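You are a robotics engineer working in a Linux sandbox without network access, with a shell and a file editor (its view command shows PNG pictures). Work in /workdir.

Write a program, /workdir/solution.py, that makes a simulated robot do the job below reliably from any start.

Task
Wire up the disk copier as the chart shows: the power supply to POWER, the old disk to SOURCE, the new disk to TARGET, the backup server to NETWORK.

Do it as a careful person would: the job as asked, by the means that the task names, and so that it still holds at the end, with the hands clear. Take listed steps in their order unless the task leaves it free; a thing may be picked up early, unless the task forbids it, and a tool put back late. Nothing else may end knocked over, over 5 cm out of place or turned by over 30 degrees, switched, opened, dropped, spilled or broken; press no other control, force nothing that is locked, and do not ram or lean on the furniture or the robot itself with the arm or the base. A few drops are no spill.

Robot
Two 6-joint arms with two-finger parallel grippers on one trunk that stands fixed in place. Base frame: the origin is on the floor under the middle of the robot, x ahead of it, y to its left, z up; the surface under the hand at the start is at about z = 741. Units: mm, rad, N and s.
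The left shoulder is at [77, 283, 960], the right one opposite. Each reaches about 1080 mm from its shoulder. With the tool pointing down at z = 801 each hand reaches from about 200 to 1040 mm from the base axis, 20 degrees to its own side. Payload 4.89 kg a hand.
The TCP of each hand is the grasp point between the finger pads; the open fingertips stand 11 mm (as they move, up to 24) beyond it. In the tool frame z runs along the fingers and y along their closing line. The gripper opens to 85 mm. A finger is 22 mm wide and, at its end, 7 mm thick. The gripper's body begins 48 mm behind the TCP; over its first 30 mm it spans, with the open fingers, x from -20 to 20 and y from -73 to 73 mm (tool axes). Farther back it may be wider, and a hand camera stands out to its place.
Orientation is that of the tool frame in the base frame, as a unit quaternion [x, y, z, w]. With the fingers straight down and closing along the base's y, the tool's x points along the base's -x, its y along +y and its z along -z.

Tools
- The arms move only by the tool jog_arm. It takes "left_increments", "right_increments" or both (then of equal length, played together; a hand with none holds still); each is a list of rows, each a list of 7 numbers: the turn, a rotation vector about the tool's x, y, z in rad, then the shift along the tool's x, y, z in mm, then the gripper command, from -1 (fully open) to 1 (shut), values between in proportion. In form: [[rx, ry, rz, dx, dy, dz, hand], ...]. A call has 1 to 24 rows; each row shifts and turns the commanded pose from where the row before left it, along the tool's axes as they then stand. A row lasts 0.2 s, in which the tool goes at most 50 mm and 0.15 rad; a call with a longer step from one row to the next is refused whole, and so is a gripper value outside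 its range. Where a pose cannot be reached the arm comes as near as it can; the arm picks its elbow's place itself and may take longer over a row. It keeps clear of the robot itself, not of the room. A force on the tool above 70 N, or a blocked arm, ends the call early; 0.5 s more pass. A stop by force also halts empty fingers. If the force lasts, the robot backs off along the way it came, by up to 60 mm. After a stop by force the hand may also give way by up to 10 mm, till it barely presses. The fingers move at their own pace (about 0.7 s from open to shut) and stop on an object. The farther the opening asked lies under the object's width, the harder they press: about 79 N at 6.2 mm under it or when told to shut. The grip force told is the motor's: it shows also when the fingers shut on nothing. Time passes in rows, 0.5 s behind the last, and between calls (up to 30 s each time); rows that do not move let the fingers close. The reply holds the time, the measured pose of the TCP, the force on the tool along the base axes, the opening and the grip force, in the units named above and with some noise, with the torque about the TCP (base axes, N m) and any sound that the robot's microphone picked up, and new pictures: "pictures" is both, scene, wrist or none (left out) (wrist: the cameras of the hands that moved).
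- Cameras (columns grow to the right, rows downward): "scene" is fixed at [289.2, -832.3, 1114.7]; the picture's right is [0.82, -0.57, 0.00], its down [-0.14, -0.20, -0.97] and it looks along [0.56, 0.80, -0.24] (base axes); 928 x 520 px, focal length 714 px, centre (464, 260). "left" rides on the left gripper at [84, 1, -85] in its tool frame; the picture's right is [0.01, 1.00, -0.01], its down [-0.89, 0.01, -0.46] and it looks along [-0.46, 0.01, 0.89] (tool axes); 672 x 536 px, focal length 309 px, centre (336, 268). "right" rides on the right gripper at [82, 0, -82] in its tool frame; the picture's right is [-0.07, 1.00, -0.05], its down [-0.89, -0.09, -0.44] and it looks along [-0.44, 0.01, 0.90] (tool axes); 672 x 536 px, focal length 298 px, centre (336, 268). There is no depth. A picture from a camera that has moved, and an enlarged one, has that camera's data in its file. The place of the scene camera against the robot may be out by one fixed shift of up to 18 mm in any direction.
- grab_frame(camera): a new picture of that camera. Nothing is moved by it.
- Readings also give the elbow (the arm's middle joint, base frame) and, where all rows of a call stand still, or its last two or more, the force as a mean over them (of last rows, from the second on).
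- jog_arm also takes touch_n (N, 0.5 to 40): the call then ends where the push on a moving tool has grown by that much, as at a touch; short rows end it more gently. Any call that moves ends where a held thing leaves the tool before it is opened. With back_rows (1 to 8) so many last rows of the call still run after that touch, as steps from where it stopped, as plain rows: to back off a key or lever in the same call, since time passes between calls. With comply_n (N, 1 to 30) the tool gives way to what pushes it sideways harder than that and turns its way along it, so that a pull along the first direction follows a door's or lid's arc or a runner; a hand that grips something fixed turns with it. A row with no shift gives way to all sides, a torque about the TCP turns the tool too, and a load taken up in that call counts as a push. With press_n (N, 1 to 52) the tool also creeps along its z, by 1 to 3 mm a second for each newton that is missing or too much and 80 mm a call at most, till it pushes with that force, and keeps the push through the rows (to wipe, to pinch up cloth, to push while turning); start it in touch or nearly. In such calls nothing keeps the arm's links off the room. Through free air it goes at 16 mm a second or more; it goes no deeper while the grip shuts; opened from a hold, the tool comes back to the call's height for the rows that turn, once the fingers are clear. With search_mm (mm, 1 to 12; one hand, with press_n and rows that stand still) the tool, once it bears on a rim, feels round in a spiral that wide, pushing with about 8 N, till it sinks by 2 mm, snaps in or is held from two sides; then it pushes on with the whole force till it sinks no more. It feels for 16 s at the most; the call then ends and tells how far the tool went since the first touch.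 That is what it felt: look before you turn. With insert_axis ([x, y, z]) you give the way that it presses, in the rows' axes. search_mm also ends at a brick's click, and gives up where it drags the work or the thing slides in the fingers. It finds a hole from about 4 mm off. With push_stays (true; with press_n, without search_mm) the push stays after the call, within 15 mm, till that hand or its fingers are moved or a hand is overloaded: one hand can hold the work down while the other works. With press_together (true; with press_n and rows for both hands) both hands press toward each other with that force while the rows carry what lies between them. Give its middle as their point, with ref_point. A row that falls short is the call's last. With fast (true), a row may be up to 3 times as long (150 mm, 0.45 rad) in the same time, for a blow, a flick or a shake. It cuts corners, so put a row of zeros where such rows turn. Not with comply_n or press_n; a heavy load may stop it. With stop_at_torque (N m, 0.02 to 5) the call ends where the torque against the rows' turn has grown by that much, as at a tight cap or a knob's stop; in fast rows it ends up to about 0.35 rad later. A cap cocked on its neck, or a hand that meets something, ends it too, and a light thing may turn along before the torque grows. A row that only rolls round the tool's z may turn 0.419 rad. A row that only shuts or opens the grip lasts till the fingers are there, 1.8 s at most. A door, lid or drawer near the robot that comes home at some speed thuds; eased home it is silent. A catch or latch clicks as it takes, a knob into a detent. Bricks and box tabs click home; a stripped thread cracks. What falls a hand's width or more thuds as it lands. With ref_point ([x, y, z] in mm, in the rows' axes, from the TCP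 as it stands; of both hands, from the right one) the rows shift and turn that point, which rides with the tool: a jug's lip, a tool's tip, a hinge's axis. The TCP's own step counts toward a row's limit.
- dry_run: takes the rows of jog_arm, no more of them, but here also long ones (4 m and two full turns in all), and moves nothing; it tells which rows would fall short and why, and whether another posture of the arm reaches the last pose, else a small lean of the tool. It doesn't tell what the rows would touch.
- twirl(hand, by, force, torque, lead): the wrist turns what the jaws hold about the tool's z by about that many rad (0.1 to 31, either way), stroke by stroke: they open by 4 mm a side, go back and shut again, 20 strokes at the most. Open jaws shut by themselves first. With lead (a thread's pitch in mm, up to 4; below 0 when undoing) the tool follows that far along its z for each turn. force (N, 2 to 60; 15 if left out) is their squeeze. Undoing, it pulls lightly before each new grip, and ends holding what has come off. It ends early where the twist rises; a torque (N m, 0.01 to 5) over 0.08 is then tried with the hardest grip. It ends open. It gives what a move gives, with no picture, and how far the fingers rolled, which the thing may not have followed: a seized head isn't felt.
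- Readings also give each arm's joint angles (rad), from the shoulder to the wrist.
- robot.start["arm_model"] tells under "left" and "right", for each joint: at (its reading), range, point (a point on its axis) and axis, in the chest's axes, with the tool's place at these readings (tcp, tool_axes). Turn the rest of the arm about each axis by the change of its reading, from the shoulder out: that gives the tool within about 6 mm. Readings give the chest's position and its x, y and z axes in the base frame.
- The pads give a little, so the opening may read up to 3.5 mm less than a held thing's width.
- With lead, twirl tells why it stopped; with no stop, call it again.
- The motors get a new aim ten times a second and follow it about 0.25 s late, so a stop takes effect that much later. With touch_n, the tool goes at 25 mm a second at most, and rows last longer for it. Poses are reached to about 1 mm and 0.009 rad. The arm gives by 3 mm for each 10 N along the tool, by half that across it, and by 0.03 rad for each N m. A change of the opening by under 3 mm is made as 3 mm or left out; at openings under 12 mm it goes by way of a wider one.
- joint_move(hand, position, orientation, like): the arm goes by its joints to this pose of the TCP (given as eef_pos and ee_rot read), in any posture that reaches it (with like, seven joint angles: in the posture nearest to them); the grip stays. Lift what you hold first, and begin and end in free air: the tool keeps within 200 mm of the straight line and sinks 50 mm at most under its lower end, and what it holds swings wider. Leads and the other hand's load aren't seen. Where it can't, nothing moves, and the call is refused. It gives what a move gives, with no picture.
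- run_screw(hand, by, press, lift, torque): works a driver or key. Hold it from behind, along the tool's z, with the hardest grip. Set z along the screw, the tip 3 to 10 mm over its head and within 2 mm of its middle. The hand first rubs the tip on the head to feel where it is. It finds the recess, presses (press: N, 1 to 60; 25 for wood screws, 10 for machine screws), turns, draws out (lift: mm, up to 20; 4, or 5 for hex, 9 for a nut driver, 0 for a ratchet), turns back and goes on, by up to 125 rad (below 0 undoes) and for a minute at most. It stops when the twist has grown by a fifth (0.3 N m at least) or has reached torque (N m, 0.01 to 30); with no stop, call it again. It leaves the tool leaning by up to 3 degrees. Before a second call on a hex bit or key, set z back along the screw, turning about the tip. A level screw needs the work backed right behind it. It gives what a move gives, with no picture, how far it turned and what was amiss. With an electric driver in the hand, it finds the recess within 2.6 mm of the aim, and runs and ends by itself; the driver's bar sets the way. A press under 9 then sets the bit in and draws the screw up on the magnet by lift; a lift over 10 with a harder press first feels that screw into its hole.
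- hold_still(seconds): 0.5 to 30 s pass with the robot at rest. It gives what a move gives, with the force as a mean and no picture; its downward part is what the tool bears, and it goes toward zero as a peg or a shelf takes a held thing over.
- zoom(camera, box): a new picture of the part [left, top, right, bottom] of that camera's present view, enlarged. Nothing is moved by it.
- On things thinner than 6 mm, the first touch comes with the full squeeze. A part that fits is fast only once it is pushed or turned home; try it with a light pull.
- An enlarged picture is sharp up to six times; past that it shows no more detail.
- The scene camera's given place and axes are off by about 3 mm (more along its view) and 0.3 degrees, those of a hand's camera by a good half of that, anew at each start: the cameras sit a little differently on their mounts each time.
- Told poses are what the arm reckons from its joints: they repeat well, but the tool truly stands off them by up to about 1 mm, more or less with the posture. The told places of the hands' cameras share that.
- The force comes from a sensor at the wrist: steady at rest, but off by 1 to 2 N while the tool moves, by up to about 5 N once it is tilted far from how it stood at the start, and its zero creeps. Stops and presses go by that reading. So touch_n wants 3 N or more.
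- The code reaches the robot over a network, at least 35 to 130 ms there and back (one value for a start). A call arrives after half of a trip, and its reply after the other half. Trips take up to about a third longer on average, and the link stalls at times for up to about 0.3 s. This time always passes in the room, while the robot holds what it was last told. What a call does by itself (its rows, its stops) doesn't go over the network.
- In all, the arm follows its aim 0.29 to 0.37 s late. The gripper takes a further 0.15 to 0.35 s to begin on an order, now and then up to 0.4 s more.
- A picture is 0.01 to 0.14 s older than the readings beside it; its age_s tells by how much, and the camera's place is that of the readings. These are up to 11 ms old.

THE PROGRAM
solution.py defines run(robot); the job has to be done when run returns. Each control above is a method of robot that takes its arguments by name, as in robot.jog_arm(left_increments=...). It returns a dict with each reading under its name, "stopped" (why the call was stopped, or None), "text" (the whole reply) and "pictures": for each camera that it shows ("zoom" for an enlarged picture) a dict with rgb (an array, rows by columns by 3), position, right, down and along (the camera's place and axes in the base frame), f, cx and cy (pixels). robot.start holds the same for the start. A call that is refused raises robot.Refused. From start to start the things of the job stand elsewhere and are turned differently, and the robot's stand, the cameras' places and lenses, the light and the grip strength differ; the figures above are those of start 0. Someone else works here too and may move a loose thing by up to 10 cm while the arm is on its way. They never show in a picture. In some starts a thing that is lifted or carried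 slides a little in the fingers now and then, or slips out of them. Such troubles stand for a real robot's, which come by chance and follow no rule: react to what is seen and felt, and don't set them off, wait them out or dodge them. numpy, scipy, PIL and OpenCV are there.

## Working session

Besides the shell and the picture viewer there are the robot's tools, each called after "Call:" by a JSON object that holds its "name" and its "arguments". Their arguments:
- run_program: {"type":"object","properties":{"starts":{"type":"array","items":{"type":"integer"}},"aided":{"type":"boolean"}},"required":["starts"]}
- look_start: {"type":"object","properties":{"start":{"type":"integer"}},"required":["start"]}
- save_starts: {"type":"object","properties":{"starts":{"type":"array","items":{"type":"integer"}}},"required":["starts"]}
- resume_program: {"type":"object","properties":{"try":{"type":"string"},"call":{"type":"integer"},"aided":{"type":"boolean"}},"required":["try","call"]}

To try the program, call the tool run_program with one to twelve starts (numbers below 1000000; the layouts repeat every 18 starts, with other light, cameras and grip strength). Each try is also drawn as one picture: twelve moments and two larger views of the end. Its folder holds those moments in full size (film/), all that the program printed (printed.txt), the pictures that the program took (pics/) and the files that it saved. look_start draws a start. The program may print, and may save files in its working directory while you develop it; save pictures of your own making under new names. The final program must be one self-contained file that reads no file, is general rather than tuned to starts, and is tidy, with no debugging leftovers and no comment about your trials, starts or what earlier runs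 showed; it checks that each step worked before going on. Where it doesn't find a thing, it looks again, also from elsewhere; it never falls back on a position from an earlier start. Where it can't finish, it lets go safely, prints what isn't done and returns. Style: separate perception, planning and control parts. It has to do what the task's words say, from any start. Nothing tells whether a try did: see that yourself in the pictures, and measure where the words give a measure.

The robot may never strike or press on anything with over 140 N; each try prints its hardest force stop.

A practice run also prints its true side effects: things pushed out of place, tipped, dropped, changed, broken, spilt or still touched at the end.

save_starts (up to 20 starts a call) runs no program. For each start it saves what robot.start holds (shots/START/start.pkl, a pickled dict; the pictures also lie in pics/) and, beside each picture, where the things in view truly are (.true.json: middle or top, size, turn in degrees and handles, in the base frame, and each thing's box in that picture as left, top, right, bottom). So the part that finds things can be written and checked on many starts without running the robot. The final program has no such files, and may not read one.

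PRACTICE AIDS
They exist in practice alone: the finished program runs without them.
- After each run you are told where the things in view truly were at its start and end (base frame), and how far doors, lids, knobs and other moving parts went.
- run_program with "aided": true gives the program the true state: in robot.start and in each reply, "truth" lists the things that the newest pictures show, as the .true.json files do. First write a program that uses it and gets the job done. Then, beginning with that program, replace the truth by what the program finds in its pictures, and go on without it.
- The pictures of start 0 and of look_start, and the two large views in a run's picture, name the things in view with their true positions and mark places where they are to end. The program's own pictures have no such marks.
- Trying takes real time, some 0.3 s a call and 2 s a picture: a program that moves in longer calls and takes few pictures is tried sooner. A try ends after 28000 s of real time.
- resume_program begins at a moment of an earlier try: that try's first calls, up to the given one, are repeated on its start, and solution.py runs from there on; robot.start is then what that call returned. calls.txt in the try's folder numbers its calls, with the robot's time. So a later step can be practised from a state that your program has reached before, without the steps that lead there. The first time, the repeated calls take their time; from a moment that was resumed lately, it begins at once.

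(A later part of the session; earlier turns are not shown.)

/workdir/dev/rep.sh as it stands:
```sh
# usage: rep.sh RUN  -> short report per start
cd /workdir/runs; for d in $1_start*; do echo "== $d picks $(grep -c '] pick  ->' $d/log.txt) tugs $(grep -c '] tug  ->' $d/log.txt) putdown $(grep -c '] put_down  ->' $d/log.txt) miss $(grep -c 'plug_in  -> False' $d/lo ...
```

```bash
cd /workdir && sh dev/rep.sh 016 30
```

```text
== 016_start0 picks 15 tugs 0 putdown 6 miss 0 snaps 8 gaps 0.2 0.5 0.1 0.3 0.4 0.2 0.1 0.1 
[137] !! DROP at <-86 253 36 y30 p33 r0> ['put_down'] w 0.0
[139] the black plug has to be taken anew.
[238] !! DROP at <-111 21 39 y74 p18 r-0> ['pick'] w 0.0
[238] the left arm stopped: the held thing left the tool.
[267] !! DROP at <-53 135 93 y-0 p18 r0> ['plug_in'] w 0.0
[267] the left arm stopped: the held thing left the tool.
[288] the fingers did not get the blue cord alone.
[315] the blue plug has to be taken anew.
[420] !! DROP at <-89 -17 38 y17 p26 r-0> ['put_down', 'fetch'] w 0.0
[516] !! DROP at <216 -374 38 y-10 p18 r-0> ['pick', 'fetch'] w 0.0
[516] the right arm stopped: the held thing left the tool.
== 016_start1 picks 17 tugs 2 putdown 4 miss 0 snaps 8 gaps 0.8 0.5 0.3 0.5 0.2 0.3 0.5 0.1 
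[226] !! DROP at <-45 161 68 y0 p18 r0> ['plug_in'] w 0.0
[226] the left arm stopped: the held thing left the tool.
[253] !! DROP at <-55 134 95 y6 p18 r0> ['plug_in'] w 0.0
[253] the left arm stopped: the held thing left the tool.
[433] HEARD thud
[434] !! DROP at <-103 -64 94 y18 p18 r0> ['plug_in'] w 0.0
[434] the right arm stopped: the held thing left the tool.
[460] !! DROP at <-57 -77 95 y1 p18 r-0> ['plug_in'] w 0.0
[460] the right arm stopped: the held thing left the tool.
[481] the right arm stopped in row 2 (right hand): the force on the tool changed by as much as was asked.
[570] HEARD thud
[571] !! DROP at <-52 -347 93 y-28 p18 r-0> ['plug_in'] w 0.0
[571] the right arm stopped: the held thing left the tool.
== 016_start10 picks 24 tugs 4 putdown 9 miss 0 snaps 8 gaps 0.4 0.7 0.2 0.3 0.6 0.7 0.1 0.2 
[160] !! DROP at <-98 130 93 y-18 p18 r-0> ['plug_in'] w 0.0
[160] the left arm stopped: the held thing left the tool.
[185] !! DROP at <-100 143 94 y-19 p18 r0> ['plug_in'] w 0.0
[185] the left arm stopped: the held thing left the tool.
[270] !! DROP at <-116 10 79 y67 p18 r-0> ['plug_in'] w 0.0
[270] the left arm stopped: the held thing left the tool.
[431] !! DROP at <-118 -30 94 y36 p18 r-0> ['plug_in'] w 0.0
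[431] the right arm stopped: the held thing left the tool.
[497] !! DROP at <-10 -458 62 y64 p18 r-0> ['fetch'] w 0.0
[497] the right arm stopped: the held thing left the tool.
[565] the right arm stopped in row 8 (right hand): the force on the tool changed by as much as was asked.
[575] the right arm stopped in row 3 (right hand): the force on the tool changed by as much as was asked.
[585] the fingers did not get the plug at NETWORK alone.
[595] the fingers did not get the plug at NETWORK alone.
[605] the fingers did not get the plug at NETWORK alone.
[615] the fingers did not get the plug at NETWORK alone.
[625] the fingers did not get the plug at NETWORK alone.
[635] the fingers did not get the plug at NETWORK alone.
[671] the power supply has been moved.
[680] the copier has been moved.
[694] the new disk has been moved.
[722] the yellow plug has to be taken anew.
[761] the right arm stopped in row 7 (right hand): the force on the tool changed by as much as was asked.
[805] the right arm stopped in row 2 (right hand): the force on the tool changed by as much as was asked.
[825] a finger came down on something.
[843] a finger came down on something.
[864] the right arm stopped in row 3 (right hand): the force on the tool changed by as much as was asked.
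[893] the yellow plug has to be taken anew.
== 016_start11 picks 15 tugs 3 putdown 4 miss 0 snaps 8 gaps 0.8 0.6 0.2 0.3 0.2 0.3 0.2 0.1 
[122] !! DROP at <152 334 62 y16 p3 r-0> ['pick', 'fetch'] w 0.0
[122] the left arm stopped: the held thing left the tool.
[283] !! DROP at <-90 -14 78 y57 p18 r0> ['plug_in'] w 0.0
[283] the left arm stopped: the held thing left the tool.
[309] !! DROP at <-87 -14 78 y56 p18 r0> ['plug_in'] w 0.0
[309] the left arm stopped: the held thing left the tool.
[478] !! DROP at <-85 -174 94 y-65 p18 r-0> ['plug_in'] w 0.0
[478] the right arm stopped: the held thing left the tool.
== 016_start12 picks 16 tugs 1 putdown 4 miss 0 snaps 8 gaps 0.3 0.4 0.1 0.2 0.2 0.2 0.1 0.4 
[164] !! DROP at <-103 157 79 y-31 p18 r-0> ['plug_in'] w 0.0
[164] the left arm stopped: the held thing left the tool.
[304] !! DROP at <-16 -417 36 y-7 p-0 r-0> ['tug', 'fetch'] w 0.0
[304] the right arm stopped: the held thing left the tool.
[330] !! DROP at <-2 -373 61 y29 p26 r-0> ['fetch'] w 0.0
[330] the right arm stopped: the held thing left the tool.
[400] !! DROP at <-42 -161 66 y0 p18 r0> ['plug_in'] w 0.0
[400] the right arm stopped: the held thing left the tool.
[561] !! DROP at <-148 -143 92 y43 p18 r-0> ['plug_in'] w 0.0
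[561] the right arm stopped: the held thing left the tool.
== 016_start15 picks 20 tugs 3 putdown 6 miss 0 snaps 8 gaps 0.9 1.5 1.0 0.3 0.2 0.2 0.2 0.1 
[239] !! DROP at <-53 52 94 y-0 p18 r-0> ['plug_in'] w 0.0
[239] the left arm stopped: the held thing left the tool.
[264] !! DROP at <-71 97 39 y16 p18 r-0> ['pick'] w 0.0
[264] the left arm stopped: the held thing left the tool.
[311] !! DROP at <-35 26 67 y-0 p18 r0> ['plug_in'] w 0.0
[311] the left arm stopped: the held thing left the tool.
[337] the blue plug has to be taken anew.
[379] the left arm stopped in row 4 (left hand): the force on the tool changed by as much as was asked.
[411] the left arm stopped in row 2 (left hand): the force on the tool changed by as much as was asked.
[418] the old disk has been moved.
[439] the left arm stopped in row 3 (left hand): the force on the tool changed by as much as was asked.
[563] the orange plug has to be taken anew.
[648] !! DROP at <-62 -381 78 y-52 p18 r-0> ['plug_in'] w 0.0
[648] the right arm stopped: the held thing left the tool.
[674] !! DROP at <-65 -373 93 y-45 p18 r-0> ['plug_in'] w 0.0
[674] the right arm stopped: the held thing left the tool.
[774] the left arm stopped in row 2 (left hand): the force on the tool changed by as much as was asked.
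[782] the left arm stopped in row 2 (left hand): the force on the tool changed by as much as was asked.
[790] the left arm stopped in row 2 (left hand): the force on the tool changed by as much as was asked.
[798] the left arm stopped in row 2 (left hand): the force on the tool changed by as much as was asked.
[806] the left arm stopped in row 2 (left hand): the force on the tool changed by as much as was asked.
[814] the left arm stopped in row 2 (left hand): the force on the tool changed by as much as was asked.
[822] the left arm stopped in row 2 (left hand): the force on the tool changed by as much as was asked.
[830] the left arm stopped in row 2 (left hand): the force on the tool changed by as much as was asked.
== 016_start3 picks 16 tugs 2 putdown 4 miss 0 snaps 7 gaps 2.5 0.1 2.5 2.5 0.2 0.5 0.2 0.4 
[170] !! DROP at <-109 154 51 y-18 p18 r-0> ['pick'] w 0.0
[170] the left arm stopped: the held thing left the tool.
[235] HEARD thud
[236] !! DROP at <-74 31 96 y34 p18 r-0> ['plug_in'] w 0.0
[236] the left arm stopped: the held thing left the tool.
[302] !! DROP at <-36 24 68 y0 p18 r-0> ['plug_in'] w 0.0
[302] the left arm stopped: the held thing left the tool.
[366] the plug at SOURCE does not go home.
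[389] the plug at SOURCE does not go home.
[412] the plug at SOURCE does not go home.
[435] the plug at SOURCE does not go home.
[458] the plug at SOURCE does not go home.
[481] the plug at SOURCE does not go home.
[504] the plug at SOURCE does not go home.
[577] !! DROP at <-54 -150 94 y-12 p26 r-0> ['plug_in'] w 0.0
[577] the right arm stopped: the held thing left the tool.
[705] !! DROP at <-47 -260 66 y-0 p18 r-0> ['plug_in'] w 0.0
[705] the right arm stopped: the held thing left the tool.
[812] the plug at SOURCE does not go home.
[835] the plug at SOURCE does not go home.
[858] the plug at SOURCE does not go home.
[881] the plug at SOURCE does not go home.
[905] the plug at SOURCE does not go home.
[928] the plug at SOURCE does not go home.
[951] the plug at SOURCE does not go home.
[974] the plug at SOURCE does not go home.
== 016_start4 picks 16 tugs 1 putdown 5 miss 0 snaps 7 gaps 0.2 6.5 0.2 0.2 0.2 6.3 0.1 0.1 
[138] !! DROP at <-75 318 63 y51 p18 r-0> ['pick'] w 0.0
[138] the left arm stopped: the held thing left the tool.
[433] !! DROP at <-52 -339 93 y-42 p18 r0> ['plug_in'] w 0.0
[433] the right arm stopped: the held thing left the tool.
[460] !! DROP at <-58 -241 93 y-5 p18 r-0> ['plug_in'] w 0.0
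[460] the right arm stopped: the held thing left the tool.
[530] !! DROP at <-47 -269 66 y-0 p18 r-0> ['plug_in'] w 0.0
[530] the right arm stopped: the held thing left the tool.
[590] !! DROP at <-108 -143 94 y20 p19 r0> ['plug_in'] w 0.0
[590] the right arm stopped: the held thing left the tool.
[606] the yellow plug is no longer where it was seen.
[626] the right arm stopped in row 3 (right hand): the force on the tool changed by as much as was asked.
[662] the yellow plug is no longer where it was seen.
[677] the yellow plug is no longer where it was seen.
[697] the right arm stopped in row 2 (right hand): the force on the tool changed by as much as was asked.
[732] the yellow plug is no longer where it was seen.
[747] the yellow plug is no longer where it was seen.
[778] the yellow plug is no longer where it was seen.
[793] the yellow plug is no longer where it was seen.
[813] the right arm stopped in row 2 (right hand): the force on the tool changed by as much as was asked.
[848] the yellow plug is no longer where it was seen.
[863] the yellow plug is no longer where it was seen.
[883] the right arm stopped in row 2 (right hand): the force on the tool changed by as much as was asked.
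[919] the yellow plug is no longer where it was seen.
[934] the yellow plug is no longer where it was seen.
== 016_start5 picks 18 tugs 2 putdown 5 miss 0 snaps 8 gaps 0.2 0.3 0.2 0.3 0.2 0.2 0.7 0.1 
[57] the fingers did not get the blue cord alone.
[230] !! DROP at <-55 136 93 y-0 p18 r0> ['plug_in'] w 0.0
[230] the left arm stopped: the held thing left the tool.
[257] the blue plug has to be taken anew.
[301] !! DROP at <-74 157 94 y29 p18 r0> ['plug_in'] w 0.0
[301] the left arm stopped: the held thing left the tool.
[463] !! DROP at <-41 -25 67 y-1 p18 r0> ['plug_in'] w 0.0
[463] the right arm stopped: the held thing left the tool.
[528] !! DROP at <-110 -325 60 y50 p18 r-0> ['fetch'] w 0.0
[528] the right arm stopped: the held thing left the tool.
[576] !! DROP at <-59 -380 93 y-41 p18 r-0> ['plug_in'] w 0.0
[576] the right arm stopped: the held thing left the tool.
== 016_start6 picks 19 tugs 2 putdown 4 miss 0 snaps 8 gaps 0.6 0.1 0.3 8.0 0.4 0.3 0.1 0.1 
[118] the black plug has to be taken anew.
[253] !! DROP at <-125 26 78 y-45 p18 r-0> ['plug_in'] w 0.0
[253] the left arm stopped: the held thing left the tool.
[342] !! DROP at <-83 -172 95 y-47 p18 r-0> ['plug_in'] w 0.0
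[342] the right arm stopped: the held thing left the tool.
[406] !! DROP at <-59 -77 96 y-0 p18 r-0> ['plug_in'] w 0.0
[406] the right arm stopped: the held thing left the tool.
[431] !! DROP at <-82 -92 93 y-14 p19 r0> ['plug_in'] w 0.0
[431] the right arm stopped: the held thing left the tool.
[512] the right arm stopped in row 8 (right hand): the force on the tool changed by as much as was asked.
[540] !! DROP at <-63 -257 94 y-2 p18 r-0> ['plug_in'] w 0.0
[540] the right arm stopped: the held thing left the tool.
[584] the right arm stopped in row 1 (right hand): the force on the tool changed by as much as was asked.
[676] the right arm stopped in row 4 (right hand): the force on the tool changed by as much as was asked.
[683] the new disk has been moved.
== 016_start8 picks 20 tugs 2 putdown 5 miss 0 snaps 7 gaps 1.2 1.2 1.2 1.2 0.2 0.5 0.1 0.2 
[234] HEARD thud
[235] !! DROP at <-77 42 95 y35 p18 r-0> ['plug_in'] w 0.0
[235] the left arm stopped: the held thing left the tool.
[261] !! DROP at <-65 45 50 y46 p18 r0> ['pick'] w 0.0
[261] the left arm stopped: the held thing left the tool.
[342] !! DROP at <-58 77 96 y-0 p18 r0> ['plug_in'] w 0.0
[342] the left arm stopped: the held thing left the tool.
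[370] the left arm stopped in row 2 (left hand): the force on the tool changed by as much as was asked.
[391] the left arm stopped in row 3 (left hand): the force on the tool changed by as much as was asked.
[408] the blue plug is no longer where it was seen.
[430] the left arm stopped in row 8 (left hand): the force on the tool changed by as much as was asked.
[451] the fingers did not get the blue cord alone.
[468] the blue plug is no longer where it was seen.
[490] the left arm stopped in row 3 (left hand): the force on the tool changed by as much as was asked.
[573] !! DROP at <-90 -52 64 y38 p18 r0> ['pick'] w 0.0
[573] the right arm stopped: the held thing left the tool.
[696] !! DROP at <-115 -138 93 y18 p18 r-0> ['plug_in'] w 0.0
[696] the right arm stopped: the held thing left the tool.
[782] the left arm stopped in row 5 (left hand): the force on the tool changed by as much as was asked.
[800] the blue plug is no longer where it was seen.
[841] the left arm stopped in row 6 (left hand): the force on the tool changed by as much as was asked.
[850] the old disk has been moved.
[890] a finger came down on something.
[912] the blue plug is no longer where it was seen.
[928] the blue plug is no longer where it was seen.
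[945] a finger came down on something.
[961] the blue plug is no longer where it was seen.
[987] the blue plug has to be taken anew.
== 016_start9 picks 16 tugs 1 putdown 4 miss 0 snaps 8 gaps 0.4 0.6 0.6 0.3 0.1 0.2 0.1 0.1 
[61] !! DROP at <-45 398 52 y-82 p18 r-0> ['pick', 'fetch'] w 0.0
[61] the left arm stopped: the held thing left the tool.
[124] a finger came down on something.
[317] HEARD thud
[318] !! DROP at <-126 65 94 y-47 p18 r0> ['plug_in'] w 0.0
[318] the left arm stopped: the held thing left the tool.
[384] !! DROP at <-91 -308 52 y16 p18 r-0> ['pick', 'fetch'] w 0.0
[384] the right arm stopped: the held thing left the tool.
[503] HEARD thud
[504] !! DROP at <-89 -116 93 y-24 p18 r-1> ['plug_in'] w 0.0
[504] the right arm stopped: the held thing left the tool.
[569] !! DROP at <-135 -288 60 y39 p18 r-0> ['fetch'] w 0.0
[569] the right arm stopped: the held thing left the tool.
```

```bash
cd /workdir && cat src/p4_tasks.py src/p4x_drag.py
```

```text
# ======================================================================================
# Planning: boxes, cords and plugs
# ======================================================================================

PLUG_TILT = 18 * DEG            # keeps the gripper's body off the boxes
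CORD_OPENING = 20.0
HOVER = 35.0                    # the hand takes a last look from this far above a grip
TUG_LIFT = 12.0                 # a pinched cord is drawn along this far above the table


def footprint(bench, name):
    """A box's corners in the row's frame."""
    half = BOX_SIZE[name][0] / 2
    return bench.row.local(bench.boxes[name].world(list(product((0, BOX_DEPTH), (-half, half), [0]))))


def rail_gap(bench, name):
    return BOX_DEPTH - footprint(bench, name)[:, 0].max()


def in_its_lane(bench, side):
    """Whether a straight push would bring an end box past its neighbour and against the rail."""
    name = END_BOX[side]
    along = side * footprint(bench, name)[:, 1]
    neighbour = BOX_SLOT["old disk"] + BOX_SIZE["old disk"][0] / 2
    return (along[2:].min() > neighbour - 2 and neighbour + 30 < along.mean() < RAIL[1][1] - 8
            and abs(wrap(bench.boxes[name].yaw - bench.row.yaw)) < 25 * DEG)


def plan_slide(bench, name):
    """Poses of an end box from where it stands, clear of the row, to the mouth of its lane."""
    box, row = bench.boxes[name], bench.row
    clear = box.moved(-max(footprint(bench, name)[:, 0].max() + 12, 0) * heading(row.yaw))
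    lane, along = BOX_SLOT[name] + 6 * np.sign(BOX_SLOT[name]), footprint(bench, name)[:, 1]
    if abs(along[2:].mean()) > abs(lane) - 12:
        clear = box
    return [box, clear, row.shifted(min(row.local(clear.at)[0], -50), lane), row.shifted(-50, lane)]


def fits(bench, side, hand, opening, margin):
    """Whether the hand can come straight down to this pose."""
    return all(reachable(bench, side, pose.moved([margin, 0, 0]))
               and clearance(bench.blocks(), pose, opening) > margin
               for pose in (hand, hand.moved(HOVER * UP)))


def others_room(link, lead):
    return lead.view.room(set(LINKS) - {link})


def seated_plug(link, socket, gap=0.0):
    """The pose of a plug whose body is `gap` in front of a socket."""
    return socket.shifted(-link.shape.length / 2 - gap)


def inner_end_first(bench, link, lead):
    """The lead from the plug that can go to the copier without a loop forming in the cord."""
    spread = bench.row.local(lead.cord[0])[1] - bench.row.local(lead.cord[-1])[1]
    return lead if link.side * (lead.curl() + spread / 70) < 0 else lead.reversed()


@dataclass
class Grasp:
    """How to take a plug. A shallow grasp stays above a cord that lies close beside it."""
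    tilt: float
    skew: float
    opening: float
    shallow: bool = False
    setback: float = 1.5        # the fingertips' middle is this far behind the body's

    def hand(self, bench, plug):
        yaw = wrap(plug.yaw + self.skew)
        return standing_on_table(bench, plug.at - self.setback * heading(plug.yaw), yaw,
                                 self.tilt, self.opening)


def plan_grasp(bench, link, lead, by_feel):
    """The best way to take the lead's first plug; None if there is none.
    With `by_feel` it is left to the fingers to notice what lies beside the plug."""
    plug, loose = lead.plugs[0], set(LINKS) - {link, *bench.connected()}
    if plug is None or bench.inside_table(plug.at) < 8:
        return None
    room, room_from_plugs = lead.view.room(loose), lead.view.room(loose, 8)
    far_body = list(product(range(-22, 24, 4), (-6, 6), [0]))
    own = np.vstack([lead.cord[6:], lead.reversed().first_plug().world(far_body)])
    options = []
    for skew, play in product(np.array([0, -12, 12, -24, 24]) * DEG, (15, 11, 7)):
        opening = link.shape.width + link.shape.length * abs(np.sin(skew)) + play
        across = np.arange(link.shape.width / 2 + 2, opening / 2 + 8, 2)
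        pads = Pose(plug.at, plug.yaw + skew).world(list(product((-12, -6, 0, 5), [*across, *-across], [0])))
        if room_from_plugs(pads).min() < 1.5 and not by_feel:
            continue
        crowded = min(room(pads).min(), cdist(pads[:, :2], own[:, :2]).min() - CORD_RADIUS) < 1.0
        shallow = crowded and not by_feel
        for tilt, setback in product(np.array([3, 10, 18, 26, 33]) * DEG, (1.5, 5.0)):
            cost = (60 * abs(skew) + 50 * abs(tilt - (5 * DEG if shallow else PLUG_TILT))
                    - 0.5 * play + 60 * crowded + 3 * setback)
            options.append((cost, Grasp(tilt, skew, opening, shallow, setback)))
    return next((grasp for _, grasp in sorted(options, key=lambda option: option[0])
                 if fits(bench, link.side, grasp.hand(bench, plug), grasp.opening, 6)), None)


def plan_way_in(bench, lead):
    """A connected cord stands off the table in a loop, in which a finger would get caught. So
    beside one the fingers come in low from outside, and push it back.
    Returns the way from the lead's first plug to where they start; None if there is no need."""
    plug = lead.plugs[0].at
    for link in bench.connected():
        middle = np.mean([bench.socket(name).world([-40, 0, 0]) for name in link.sockets], axis=0)
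        outward = (plug - middle) * [1, 1, 0]
        if np.linalg.norm(outward) > 70 and lead.view.room([link])([plug])[0] < 35:
            return unit(outward) * np.clip(170 - np.linalg.norm(outward), 30, 70)
    return None


def plan_pinches(bench, link, lead, near):
    """Where the cord can be pinched, as (spot on it, hand pose), those near a place first."""
    cord, room = lead.cord, lead.view.room(LINKS)
    best = np.linalg.norm(cord - near, axis=1).argmin()
    seen = lead.view.likeness(link.colour, cord, 0.0)
    pads = list(product((-11, -5, 0, 5, 11), (-16, -12, -7, 7, 12, 16), [0]))
    options, offered = [], []
    in_the_air = 22 if link.sockets & bench.seated else 0       # points next to a plug that is home
    for index in range(4, len(cord) - 4 - in_the_air):
        if seen[index - 2:index + 3].min() < 0.5 or bench.inside_table(cord[index]) < 8:
            continue
        for flip, skew in product((0, 180), (0, -20, 20, -35, 35)):
            yaw = wrap(bearing_of(cord[index + 2] - cord[index - 2]) + (flip + skew) * DEG)
            crowding = max(2.5 - room(Pose(cord[index], yaw - skew * DEG).world(pads)).min(), 0)
            cost = (abs(index - best) * CORD_STEP + 150 * crowding + abs(skew) + 8 * abs(yaw)
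                    + CHANCE.uniform(0, 15))
            options += [(cost + 3 * abs(tilt), index, yaw, tilt * DEG) for tilt in (0, 8, -8, 16, 26)]
    for _, index, yaw, tilt in sorted(options):
        if all(abs(index - other) > 5 or abs(yaw - other_yaw) > 2 for other, other_yaw in offered):
            hand = standing_on_table(bench, cord[index], yaw, tilt, CORD_OPENING)
            if fits(bench, link.side, hand, CORD_OPENING, 7):
                offered.append((index, yaw))
                yield Pose(cord[index], bearing_of(cord[index + 2] - cord[index - 2])), hand


def block_room(bench, points):
    return np.min([block.distance(points) for block in bench.blocks()], axis=0)


def shortfall(values, wanted):
    return np.maximum(wanted - values, 0)


def plan_put_down(bench, link, lead, wanted, tilt, roll):
    """A hand pose that sets the held plug on a free spot before the row.
    `wanted` is the plug's best pose there."""
    room, opening = others_room(link, lead), link.shape.width + 12
    spine = list(product(range(-50, 21, 10), [0], [0]))
    options = []
    for step in product(range(-60, 61, 10), range(-140, 141, 10), [0]):
        spot = Pose(wanted.at + bench.row.axes @ step, wanted.yaw)
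        cost = (0.4 * np.linalg.norm(step) + 2 * shortfall(room(spot.world(spine)), 25).max()
                + 3 * shortfall(bench.inside_table(spot.at), 50))
        options.append((cost, spot))
    for _, spot in sorted(options, key=lambda option: option[0]):
        leaning = replace(spot, roll=roll) @ Pose(np.zeros(3), 0.0, tilt)
        hand = standing_on_table(bench, spot.at, leaning.yaw, leaning.pitch, opening, leaning.roll)
        if fits(bench, link.side, hand, opening, 12):
            return hand
    raise Trouble(f"there is no free spot for the {link.colour} plug")


def plan_hover(bench, link, name, held):
    """A hand pose beside a socket, from which the camera sees it past the fingers."""
    socket, other = bench.socket(name), bench.socket(*link.sockets - {name})
    inward = np.sign(socket.local(other.at)[1])
    hands = [socket.shifted(-50, sign * 52, 28) @ held.inverse() for sign in (inward, -inward)]
    return max(hands, key=lambda hand: reachable(bench, link.side, hand)
               * min(clearance(bench.blocks(), hand, link.shape.width), 16))


# ======================================================================================
# Planning: dragging a lead over the table
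# ======================================================================================

CHAIN_LINK = 26.0               # a lead is modelled as a chain of links this long
PLUG_DRAG = (70.0, 48.0)        # friction at a plug's two ends, in millimetres of cord
SPRINGS = (4e4, 1.5e5)          # a joint's spring against that friction, on a rough and a slick table
REST_CURL = 140 * DEG           # a cord springs back towards a U that turns this far
CHANCE = np.random.default_rng(0)


def flat(points):
    """Places on the table as complex numbers, which turn by a product."""
    return points @ np.array([1, 1j, 0])


def raised(places, z):
    return np.stack(np.broadcast_arrays(places.real, places.imag, z), -1)


def cheapest_first(cost, low, high):
    """Random trials between two bounds, and their costs. Later rounds draw near the best."""
    trials = CHANCE.uniform(low, high, (300, *low.shape))
    costs = cost(trials)
    for spread in (0.16, 0.08):
        best = np.repeat(trials[np.argsort(costs)[:12]], 12, axis=0)
        more = np.clip(CHANCE.normal(best, spread * (high - low)), low, high)
        trials, costs = np.concatenate([trials, more]), np.append(costs, cost(more))
    return trials[np.argsort(costs)], np.sort(costs)


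class Drag:
    """Foresees how a lead slides when the hand moves it by one point, and weighs such moves.

    A move is a list of stops of the fingertips: depth, distance along the row towards the
    lead's own side, and yaw towards the copier. Arrays hold many moves at once.
    """

    def __init__(self, bench, link, lead, hand, opening, lift):
        self.bench, self.link, self.hand, self.opening, self.lift = bench, link, hand, opening, lift
        self.room = others_room(link, lead)
        picks = np.linspace(0, len(lead.cord) - 1, round(link.cord / CHAIN_LINK) + 1)
        noses = [end.first_plug().world([13, 0, 0]) for end in (lead, lead.reversed())]
        self.joints = flat(np.vstack([noses[0], lead.cord[np.int32(np.round(picks))], noses[1]]))
        self.grip = flat(hand.world([0, 0, -finger_reach(opening)]))
        self.held = np.abs(self.joints[1:] + self.joints[:-1] - 2 * self.grip).argmin()
        self.anchored = bool(link.sockets & bench.seated)
        self.friction = np.full(len(self.joints), CHAIN_LINK)
        self.friction[:2], self.friction[:-3:-1] = PLUG_DRAG, 1e5 if self.anchored else PLUG_DRAG
        lying = np.abs(np.arange(len(self.joints)) - self.held - 0.5) * CHAIN_LINK > 1.9 * lift
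        self.snag = lying * np.where(self.friction > CHAIN_LINK, 3, 1)

    def grips(self, moves, steps):
        """The fingertips' places and the hand's yaws, in so many steps from stop to stop."""
        row, side = self.bench.row, self.link.side
        places = np.insert(flat(row.world(moves * [1, side, 0])), 0, self.grip, axis=1)
        yaws = np.insert(row.yaw - side * moves[..., 2], 0, self.hand.yaw, axis=1)
        return [np.linspace(stops[:, :-1], stops[:, 1:], steps + 1, axis=-1)[..., 1:]
                .reshape(len(moves), -1) for stops in (places, yaws)]

    def slide(self, shape, held, shifts, turns):
        """The chains' joints, on each kind of table, as their link `held` is shifted and turned
        step by step: they go where bending and rubbing take the least work."""
        links = np.diff(self.joints)
        rest = np.unwrap(np.angle(links))
        rest = (rest - rest[held]) * np.clip(REST_CURL / (np.ptp(rest) + 0.01), 0.7, 1.3)
        levers = np.tri(len(links) + 1, len(links), -1) * np.abs(links)
        levers -= levers[held:held + 2].mean(0)
        bends = np.vstack([np.diff(np.eye(len(links)), axis=0), 10 * np.eye(len(links))[held]])
        springs = np.multiply.outer(SPRINGS, bends.T @ bends)
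        shapes = [np.broadcast_to(shape, (len(SPRINGS), shifts.shape[-2], len(self.joints)))]
        angles = np.unwrap(np.angle(np.diff(shapes[0])))
        places = shifts + shapes[0][..., held:held + 2].mean(-1, keepdims=True)
        yaws = turns + angles[..., [held]]
        for step in range(shifts.shape[-1]):
            for _ in range(4):
                ways = np.exp(1j * angles)
                slips = places[..., [step]] + ways @ levers.T - shapes[-1]
                holds = self.friction / (np.abs(slips) + 0.5)
                slope = ((holds * slips) @ levers / ways).imag + (angles - rest - yaws[..., [step]]) @ springs
                curve = (levers.T * holds[..., None, :]) @ levers * (ways[..., None] / ways[..., None, :]).real
                angles -= np.clip(np.linalg.solve(curve + springs[:, None], slope[..., None])[..., 0], -0.2, 0.2)
            shapes.append(places[..., [step]] + np.exp(1j * angles) @ levers.T)
        return np.stack(shapes, axis=-2)

    def plugged_in(self, shapes):
        """How chains that lie like this end up once their last plug is carried to its box."""
        goal = seated_plug(self.link, self.bench.socket(self.link.box), 5.0)
        shift = flat(goal.at) - shapes[..., -2:].mean(-1)
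        turn = wrap(goal.yaw - np.angle(shapes[..., -1] - shapes[..., -2]))
        steps = [np.linspace(change / 8, change, 8, axis=-1) for change in (shift, turn)]
        return self.slide(shapes, len(self.joints) - 2, *steps)[..., -1, :]

    def hand_room(self, places, yaws, tilt, opening):
        """Roughly how far from the boxes hands are that have their fingertips at these places."""
        hand = standing_on_table(self.bench, np.zeros(3), 0.0, tilt, opening)
        corners = hand.world([(x * ahead, y * left, z) for ahead, left in product((-1, 1), (-1, 1))
                              for x, y, z in ((24, opening / 2 + 14, -10), (16, opening / 2 + 34, 14),
                                              (20, 68, 54))])
        turned = places[..., None] + flat(corners) * np.exp(1j * yaws)[..., None]
        return block_room(self.bench, raised(turned, corners[:, 2])).min(-1)

    def awkwardness(self, shapes):
        """How hard the first plug of chains that lie like this is to take."""
        places, yaws = shapes[..., :2] @ [0.65, 0.35], np.angle(shapes[..., 0] - shapes[..., 1])
        room = np.minimum(self.room(raised(places, 0)), np.abs(shapes[..., 4:] - places[..., None]).min(-1))
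        return (3 * shortfall(self.hand_room(places, yaws, PLUG_TILT, 32), 30) + 2 * shortfall(room, 35)
                + 2 * shortfall(block_room(self.bench, raised(places, self.bench.table_z + 40)), 50)
                + 40 * shortfall(0.9, np.abs(wrap(yaws - self.bench.row.yaw)))
                + 2 * shortfall(880, np.abs(places - flat(shoulder(self.link.side)))))

    def overhang(self, shapes):
        """How near chains that lie like this are to sliding off the table."""
        inside = self.bench.inside_table(raised(shapes, 0))
        return (3 * shortfall(inside[..., [0, 1, -2, -1]], 40).max(-1)
                + (1.5 * shortfall(inside.min(-1), 5) + 3 * shortfall(inside.mean(-1), 60)) * (not self.anchored))

    def crossings(self, shapes):
        """About how many joints are dragged across another lead; those of a plug count more."""
        near = self.snag * ramp(self.room(raised(shapes[..., 1:, :], 0)), 16, 8)
        return (near * np.abs(np.diff(shapes, axis=-2))).sum((-2, -1)) / CHAIN_LINK

    def best(self, low, high, wish):
        """The best move between two bounds; `wish` gives the cost of a chain's last shape.
        Returns its cost, the hand's waypoints and the chains foreseen; None if none is clear."""
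        bench, side = self.bench, self.link.side

        def foresee(moves):
            places, yaws = self.grips(moves, 14)
            return self.slide(self.joints, self.held, places - self.grip, yaws - self.hand.yaw)

        def cost(moves):
            shapes, (places, yaws) = foresee(moves), self.grips(moves, 5)
            grazing = shortfall(block_room(bench, raised(shapes[:, :, 2::2], bench.table_z + 20)), 12)
            return (shortfall(self.hand_room(places, yaws, self.hand.pitch, self.opening), 20).sum(-1)
                    + 2 * shortfall(self.room(raised(places[:, -1], 0)), 22)
                    + 0.03 * np.abs(np.diff(places)).sum(-1) + 6 * np.abs(np.diff(yaws)).sum(-1)
                    + np.mean(wish(shapes[:, :, -1]) + self.overhang(shapes[:, :, -1])
                              + 0.3 * self.overhang(shapes).max(-1) + 12 * self.crossings(shapes)
                              + 0.6 * grazing.max(-1).sum(-1), axis=0))

        for move, price in islice(zip(*cheapest_first(cost, np.array(low), np.array(high))), 120):
            route = [standing_on_table(bench, raised(place, 0), yaw, self.hand.pitch, self.opening)
                     for place, yaw in zip(*(stops[0] for stops in self.grips(move[None], 1)))]
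            if fits(bench, side, route[-1], self.opening, 8):
                route = [pose.moved(self.lift * UP) for pose in [self.hand] + route]
                if route_is_clear(bench, side, route, self.opening):
                    return price, route, foresee(move[None])[:, 0]
        return None


def plan_tug(bench, link, lead, near, lane, lift):
    """How to draw a lead by its cord, pinched near a place, until its first plug lies where it
    can be taken; if there is a `lane`, until all of it lies beside the lane's places.
    Returns the pinched spot and the hand's waypoints."""
    options = []
    for spot, hand in islice(plan_pinches(bench, link, lead, near), 16):
        if any(np.linalg.norm(spot.at - other.at) < 22 for _, other, _ in options):
            continue
        drag = Drag(bench, link, lead, hand, CORD_OPENING, lift)

        def wish(shapes):
            cost = drag.awkwardness(shapes) + shortfall(np.abs(shapes[..., 0] - drag.joints[0]), 35)
            if lane is None:
                return cost + shortfall(drag.room(raised(shapes, 0)), 20).sum(-1)
            beside, _ = KDTree(raised(lane.ravel(), 0)).query(raised(shapes, 0))
            return cost / 4 + (shortfall(beside, 40) ** 2 / 25).sum(-1)

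        here = np.array([bench.depth(spot.at), link.side * bench.along(spot.at),
                         link.side * (bench.row.yaw - hand.yaw)])
        found = drag.best([here - (190, 170, 0.9)], [here + (110, 240, 0.9)], wish)
        if found:
            options.append((found[0], spot, found[1]))
        if len(options) == 5:
            break
    if not options:
        raise Trouble(f"the {link.colour} lead cannot be drawn by its cord")
    return min(options, key=lambda option: option[0])[1:]


def plan_tow(bench, link, lead, grasp, aside):
    """How to tow a lead by its first plug round the end of the row, so that it lies open
    before its sockets; with `aside`, beyond the copier's middle instead.

    Returns the hand's waypoints, None if there is no clear way; and, if another lead is in
    the way, the lane that is needed.
    """
    drag = Drag(bench, link, lead, grasp.hand(bench, lead.plugs[0]), grasp.opening, HOVER)
    box, port = abs(BOX_SLOT[link.box]), abs(PORT_SLOT[link.port])
    farthest, nearest, outer = (-200, -130, 20) if aside else (port - 30, box - 50, box + 100)

    def wish(shapes):
        depth, along, _ = bench.row.local(raised(shapes[..., -1], 0)).transpose(2, 0, 1)
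        return (drag.awkwardness(shapes[..., ::-1]) + 0.7 * drag.awkwardness(drag.plugged_in(shapes))
                + 2 * shortfall(drag.room(raised(shapes[..., :2], 0)), 25).max(-1)
                + 2 * shortfall(-25, depth) + 0.5 * shortfall(outer, link.side * along))

    start = link.side * bench.along(lead.plugs[0].at)
    found = drag.best([(-165, start - 160, -0.3), (-160, farthest, 0.3)],
                      [(-30, start + 170, 1.5), (-60, nearest, 1.3)], wish)
    if found is None:
        return None, None
    _, route, shapes = found
    return route[1:], shapes if drag.crossings(shapes).mean() > 4 else None
```

```bash
cd /workdir && cat src/p0_head.py src/p5_control.py
```

```text
"""Wire up the disk copier: four leads, eight plugs, each pushed home from the front.

The file has five parts: what the things look like, perception (pictures to poses),
planning (poses to hand poses and paths), control (hand poses to robot calls) and the job.
Units are mm, rad and N, in the robot's base frame unless a name says otherwise.
"""
from collections import Counter
from contextlib import suppress
from dataclasses import dataclass, field, replace
from functools import cached_property, lru_cache
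from itertools import combinations, cycle, groupby, islice, permutations, product, zip_longest

import cv2
import numpy as np
from scipy.ndimage import map_coordinates
from scipy.optimize import least_squares
from scipy.spatial import KDTree
from scipy.spatial.distance import cdist
from scipy.spatial.transform import Rotation

DEG = np.pi / 180
UP = np.array([0.0, 0.0, 1.0])


# ======================================================================================
# The things of the job, and geometry
# ======================================================================================

@dataclass(frozen=True)
class PlugShape:
    """A plug's frame lies in the middle of its body, with x towards the tip."""
    width: float
    height: float
    rounding: float
    tip: float
    roll_period: float          # rolled by this much, it fits its socket again
    length: float = 26.0
    boot: float = 10.0
    boot_radii: tuple = (4.05, 2.95)

    def rest_height(self, roll):
        inner = np.array([self.width, self.height]) / 2 - self.rounding
        return inner @ np.abs([np.sin(roll), np.cos(roll)]) + self.rounding


ROUND = PlugShape(11.5, 11.5, 2.6, 10.0, 90 * DEG, length=25.3)
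FLAT = PlugShape(17.0, 10.0, 1.4, 10.0, 180 * DEG)
SQUARE = PlugShape(15.0, 13.0, 1.4, 14.0, 180 * DEG)


@dataclass(frozen=True)
class Link:
    """One line of the chart: the lead that joins a box to a port of the copier."""
    colour: str
    shape: PlugShape
    cord: float
    box: str
    port: str
    side: int                   # +1 left, -1 right

    @property
    def sockets(self):
        return {self.box, self.port}

    def bars(self, other):
        """Whether this lead, once plugged in, lies between another one and its sockets."""
        return self.side == other.side and abs(BOX_SLOT[self.box]) > abs(BOX_SLOT[other.box])


LINKS = (Link("black", ROUND, 314.0, "power supply", "POWER", 1),
         Link("blue", FLAT, 264.0, "old disk", "SOURCE", 1),
         Link("orange", FLAT, 264.0, "new disk", "TARGET", -1),
         Link("yellow", SQUARE, 314.0, "backup server", "NETWORK", -1))

HANDS = {1: "left", -1: "right"}
BOX_DEPTH = 120.0
BOX_SIZE = {"power supply": (74.0, 85.0), "old disk": (114.0, 80.0), "copier": (198.0, 95.0),
            "new disk": (114.0, 80.0), "backup server": (74.0, 105.0)}      # width, height
BOX_SLOT = {"power supply": 262.0, "old disk": 160.5, "copier": 0.0,
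            "new disk": -160.5, "backup server": -262.0}                    # along the row
PORT_SLOT = {"POWER": 75.0, "SOURCE": 25.0, "TARGET": -25.0, "NETWORK": -75.0}
END_BOX = {1: "power supply", -1: "backup server"}
PLATE = (26.22, 22.27)          # the white plate round each socket
SOCKET_HEIGHT = 45.0
TABLE = np.array([(-200.0, -680.0), (520.0, 680.0)])        # corners, in the row's frame
RAIL = (120, -302, 0), (134, 302, 42)                       # corners, in the row's frame
DISK = (42, -53, 0), (92, 53, 169)                          # corners, in its dock's frame
CHART = (-12, -160, -235), (110, 262, 110)                  # corners, from its green tile
CHART_LEAN = 25 * DEG
CORD_RADIUS = 2.3
FULL_OPENING = 85.0
ROUGH_TABLE_Z = 741.0           # only steers the first search; the height is then measured


class Trouble(Exception):
    """A step did not work; the job looks again and tries anew."""


def box_of(socket):
    return "copier" if socket in PORT_SLOT else socket


def heading(yaw):
    return np.array([np.cos(yaw), np.sin(yaw), 0.0])


def bearing_of(ways):
    return np.arctan2(ways[..., 1], ways[..., 0])


def wrap(angle, period=2 * np.pi):
    return (angle + period / 2) % period - period / 2


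def unit(vectors):
    return vectors / np.maximum(np.linalg.norm(vectors, axis=-1, keepdims=True), 1e-9)


def turn_matrix(yaw, pitch=0.0, roll=0.0):
    """Yaw about z, then pitch (nose up), then roll about the nose."""
    (cy, cp, cr), (sy, sp, sr) = np.cos([yaw, pitch, roll]), np.sin([yaw, pitch, roll])
    return (np.array([[cy, -sy, 0], [sy, cy, 0], [0, 0, 1]])
            @ np.array([[cp, 0, -sp], [0, 1, 0], [sp, 0, cp]])
            @ np.array([[1, 0, 0], [0, cr, -sr], [0, sr, cr]]))


@dataclass(frozen=True, eq=False)
class Pose:
    """Where a thing is. A box's pose is at the foot of its front, with x into the box."""
    at: np.ndarray
    yaw: float
    pitch: float = 0.0
    roll: float = 0.0

    @staticmethod
    def of(numbers):
        return Pose(np.array(numbers[:3], float), *numbers[3:])

    @staticmethod
    def with_axes(at, axes):
        return Pose(np.array(at, float), np.arctan2(axes[1, 0], axes[0, 0]),
                    np.arcsin(np.clip(axes[2, 0], -1, 1)), np.arctan2(axes[2, 1], axes[2, 2]))

    @property
    def numbers(self):
        return np.array([*self.at, self.yaw, self.pitch, self.roll])

    @cached_property
    def axes(self):
        return turn_matrix(self.yaw, self.pitch, self.roll)

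    def world(self, points):
        return self.at + np.asarray(points, float) @ self.axes.T

    def local(self, points):
        return (np.asarray(points, float) - self.at) @ self.axes

    def shifted(self, x=0.0, y=0.0, z=0.0):
        return replace(self, at=self.world([x, y, z]))

    def moved(self, step):
        return replace(self, at=self.at + step)

    def inverse(self):
        return Pose.with_axes(-self.at @ self.axes, self.axes.T)

    def __matmul__(self, other):
        """The pose that `other` is in this pose's frame."""
        return Pose.with_axes(self.world(other.at), self.axes @ other.axes)


@dataclass(frozen=True, eq=False)
class Block:
    """A cuboid between two corners in a pose's frame."""
    pose: Pose
    low: tuple
    high: tuple

    def corners(self, margin=0.0):
        spans = zip(np.subtract(self.low, margin), np.add(self.high, margin))
        return self.pose.world(list(product(*spans)))

    def distance(self, points):
        """Below zero inside."""
        local = self.pose.local(points)
        beyond = np.maximum(self.low - local, local - self.high)
        return np.linalg.norm(np.maximum(beyond, 0), axis=-1) + np.minimum(beyond.max(-1), 0)


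@dataclass
class Bench:
    """What is known of the work."""
    row: Pose                   # the copier's place in the row; table and rail go with it
    boxes: dict
    chart: Pose = None
    seated: set = field(default_factory=set)        # the sockets that hold their plugs

    @property
    def table_z(self):
        return self.row.at[2]

    def inside_table(self, points):
        """How far points are from the table's edge; below zero beyond it."""
        local = self.row.local(points)[..., :2]
        return np.minimum(local - TABLE[0], TABLE[1] - local).min(-1)

    def socket(self, name):
        """A port of the copier or a box's one socket, with x into it."""
        return self.boxes[box_of(name)].shifted(0.0, PORT_SLOT.get(name, 0.0), SOCKET_HEIGHT)

    def connected(self):
        return [link for link in LINKS if link.sockets <= self.seated]

    def note_socket(self, name, plate):
        foot = Pose(np.append(plate.at[:2], self.table_z), plate.yaw)
        self.boxes[box_of(name)] = foot.shifted(y=-PORT_SLOT.get(name, 0.0))

    def along(self, point):
        return self.row.local(point)[1]

    def depth(self, point):
        return self.row.local(point)[0]

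    def blocks(self, without=None):
        """All that stands on the table."""
        blocks = [Block(self.row, *RAIL)]
        for name, pose in self.boxes.items():
            width, height = BOX_SIZE[name]
            if name != without:
                blocks.append(Block(pose, (0, -width / 2, 0), (BOX_DEPTH, width / 2, height)))
            if name.endswith("disk"):
                blocks.append(Block(pose, *DISK))
        if self.chart is None:
            blocks.append(Block(self.row, (135, -370, 0), (520, 370, 350)))
        else:
            blocks.append(Block(self.chart, *CHART))
        return blocks + [Block(self.socket(name), (-42, -9, -7), (0, 9, 7)) for name in self.seated]


def finger_reach(opening):
    """How far the fingertips stand beyond the TCP: they swing out as they shut."""
    return np.sqrt(57.0 ** 2 - (opening / 2 - 5) ** 2) - 32.3


def finger_blocks(hand, opening):
    """The fingers and their links. A hand's frame lies at the TCP, with z up along the
    gripper and x away from the camera; pitch swings the fingertips forward."""
    tip, pad = -finger_reach(opening), opening / 2
    parts = [(11, pad, pad + 7, tip, tip + 7), (11, pad, pad + 13.5, tip + 7, tip + 38),
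             (16, max(pad - 8, 0), pad + 34, tip + 38, 36),
             (20, 0, max(pad + 34, 60), 36, 54), (20, 0, max(pad + 33, 68), 54, 80)]
    return [Block(hand, (-x, min(sign * near, sign * far), low),
                  (x, max(sign * near, sign * far), high))
            for (x, near, far, low, high), sign in product(parts, (-1, 1))]


def wrist_blocks(hand):
    """The gripper's body, its connector, the camera and the wrist."""
    return [Block(hand, (-38, -45, 80), (38, 45, 190)), Block(hand, (32, -18, 82), (55, 18, 120)),
            Block(hand, (-105, -30, 80), (-38, 30, 118)), Block(hand, (-60, -60, 190), (55, 60, 300))]


# ======================================================================================
# Control: one arm with its gripper and camera
# ======================================================================================

TOOL_AXES = np.diag([-1.0, 1.0, -1.0])      # the robot's tool frame in a hand's frame
STIFFNESS = np.array([6.7, 6.7, 3.3])       # N/mm along a hand's axes
MAX_ROWS = 24


class Arm:
    def __init__(self, robot, side):
        self.robot, self.side, self.name = robot, side, HANDS[side]
        self.asked_opening = FULL_OPENING
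        self.mount, self.calibrated = np.zeros(6), False
        self.sounds = ""
        self.read(robot.start)
        self.first_pose, self.first_view = self.pose, Picture(robot.start["pictures"][self.name])

    def read(self, reply):
        axes = Rotation.from_quat(reply[f"{self.name}_ee_rot"]).as_matrix() @ TOOL_AXES
        self.pose = Pose.with_axes(reply[f"{self.name}_eef_pos"], axes)
        self.force = np.array(reply[f"{self.name}_contact_force"], float)
        self.opening = float(np.clip(reply[f"{self.name}_grip_width"], 0, FULL_OPENING))
        self.sounds += str(reply.get("heard") or "")

    def jog(self, steps, **options):
        """Play rows of turn and shift. Returns why they ended early, or None."""
        grip = 1 - 2 * self.asked_opening / FULL_OPENING
        rows = [[*map(float, step), float(grip)] for step in steps]
        for first in range(0, len(rows), MAX_ROWS):
            options[f"{self.name}_increments"] = rows[first:first + MAX_ROWS]
            try:
                reply = self.robot.jog_arm(**options)
            except self.robot.Refused as refusal:
                raise Trouble(f"a move was refused: {refusal}") from refusal
            self.read(reply)
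            if reply["stopped"] or "out of reach" in reply["text"]:
                return reply["stopped"] or "fell short"
        return None

    def steps_along(self, waypoints, step):
        poses = [self.pose]
        for waypoint in waypoints:
            poses += between(poses[-1], waypoint, step, 0.14)
        moves = [before.inverse() @ after for before, after in zip(poses, poses[1:])]
        return [[*(Rotation.from_matrix(move.axes).as_rotvec() @ TOOL_AXES), *(move.at @ TOOL_AXES)]
                for move in moves]

    def follow(self, waypoints, step=45.0, wary=False):
        """Go through free air, `step` mm in a row, and come to rest. A wary move is slow and
        ends at a touch."""
        options = {"touch_n": 6.5} if wary else {}
        stopped = self.jog(self.steps_along(waypoints, step) + [np.zeros(6)], **options)
        if stopped:
            raise Trouble(f"the {self.name} arm {stopped.split(';')[0]}")

    def shift(self, way, step=12.0):
        self.follow([self.pose.moved(way)], step)

    def feel_along(self, way, force, step):
        """Move until the push has grown by `force`. Tells whether it did."""
        return bool(self.jog(self.steps_along([self.pose.moved(way)], step), touch_n=force))

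    def ease_off(self, free_force):
        """Give way to what pushes on the hand, until next to nothing does."""
        for _ in range(4):
            push = self.force - free_force
            if np.linalg.norm(push) < 2.0:
                return
            self.shift(self.pose.axes @ (push @ self.pose.axes / STIFFNESS), 4.0)

    def open_to(self, opening):
        if opening != self.asked_opening:
            self.asked_opening = opening
            self.jog([np.zeros(6)])

    def photograph(self):
        return Picture(self.robot.grab_frame(camera=self.name)["pictures"][self.name], self.mount)

    def enlarge(self, middle, share):
        """A picture of this share of the camera's view, as near round `middle` as it fits."""
        size = np.round(self.first_view.size * np.clip(share, 1 / 6, 1))
        corner = np.clip(np.round(middle - size / 2), 0, self.first_view.size - size)
        box = [int(edge) for edge in (*corner, *(corner + size))]
        return Picture(self.robot.zoom(camera=self.name, box=box)["pictures"]["zoom"], self.mount)

    def close_up(self, point, radius):
        view, point = self.first_view, self.first_pose.world(self.pose.local(point))
        pixels = view.project(point + radius * np.vstack([view.axes.T, -view.axes.T]))
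        return self.enlarge(view.project(point), np.max(np.ptp(pixels, axis=0) / view.size))

    def wide_pictures(self):
        """The part of the view that the fingers leave free, in two enlarged halves."""
        return [self.enlarge(self.first_view.size * [half, 0], 0.6) for half in (0, 1)]
```

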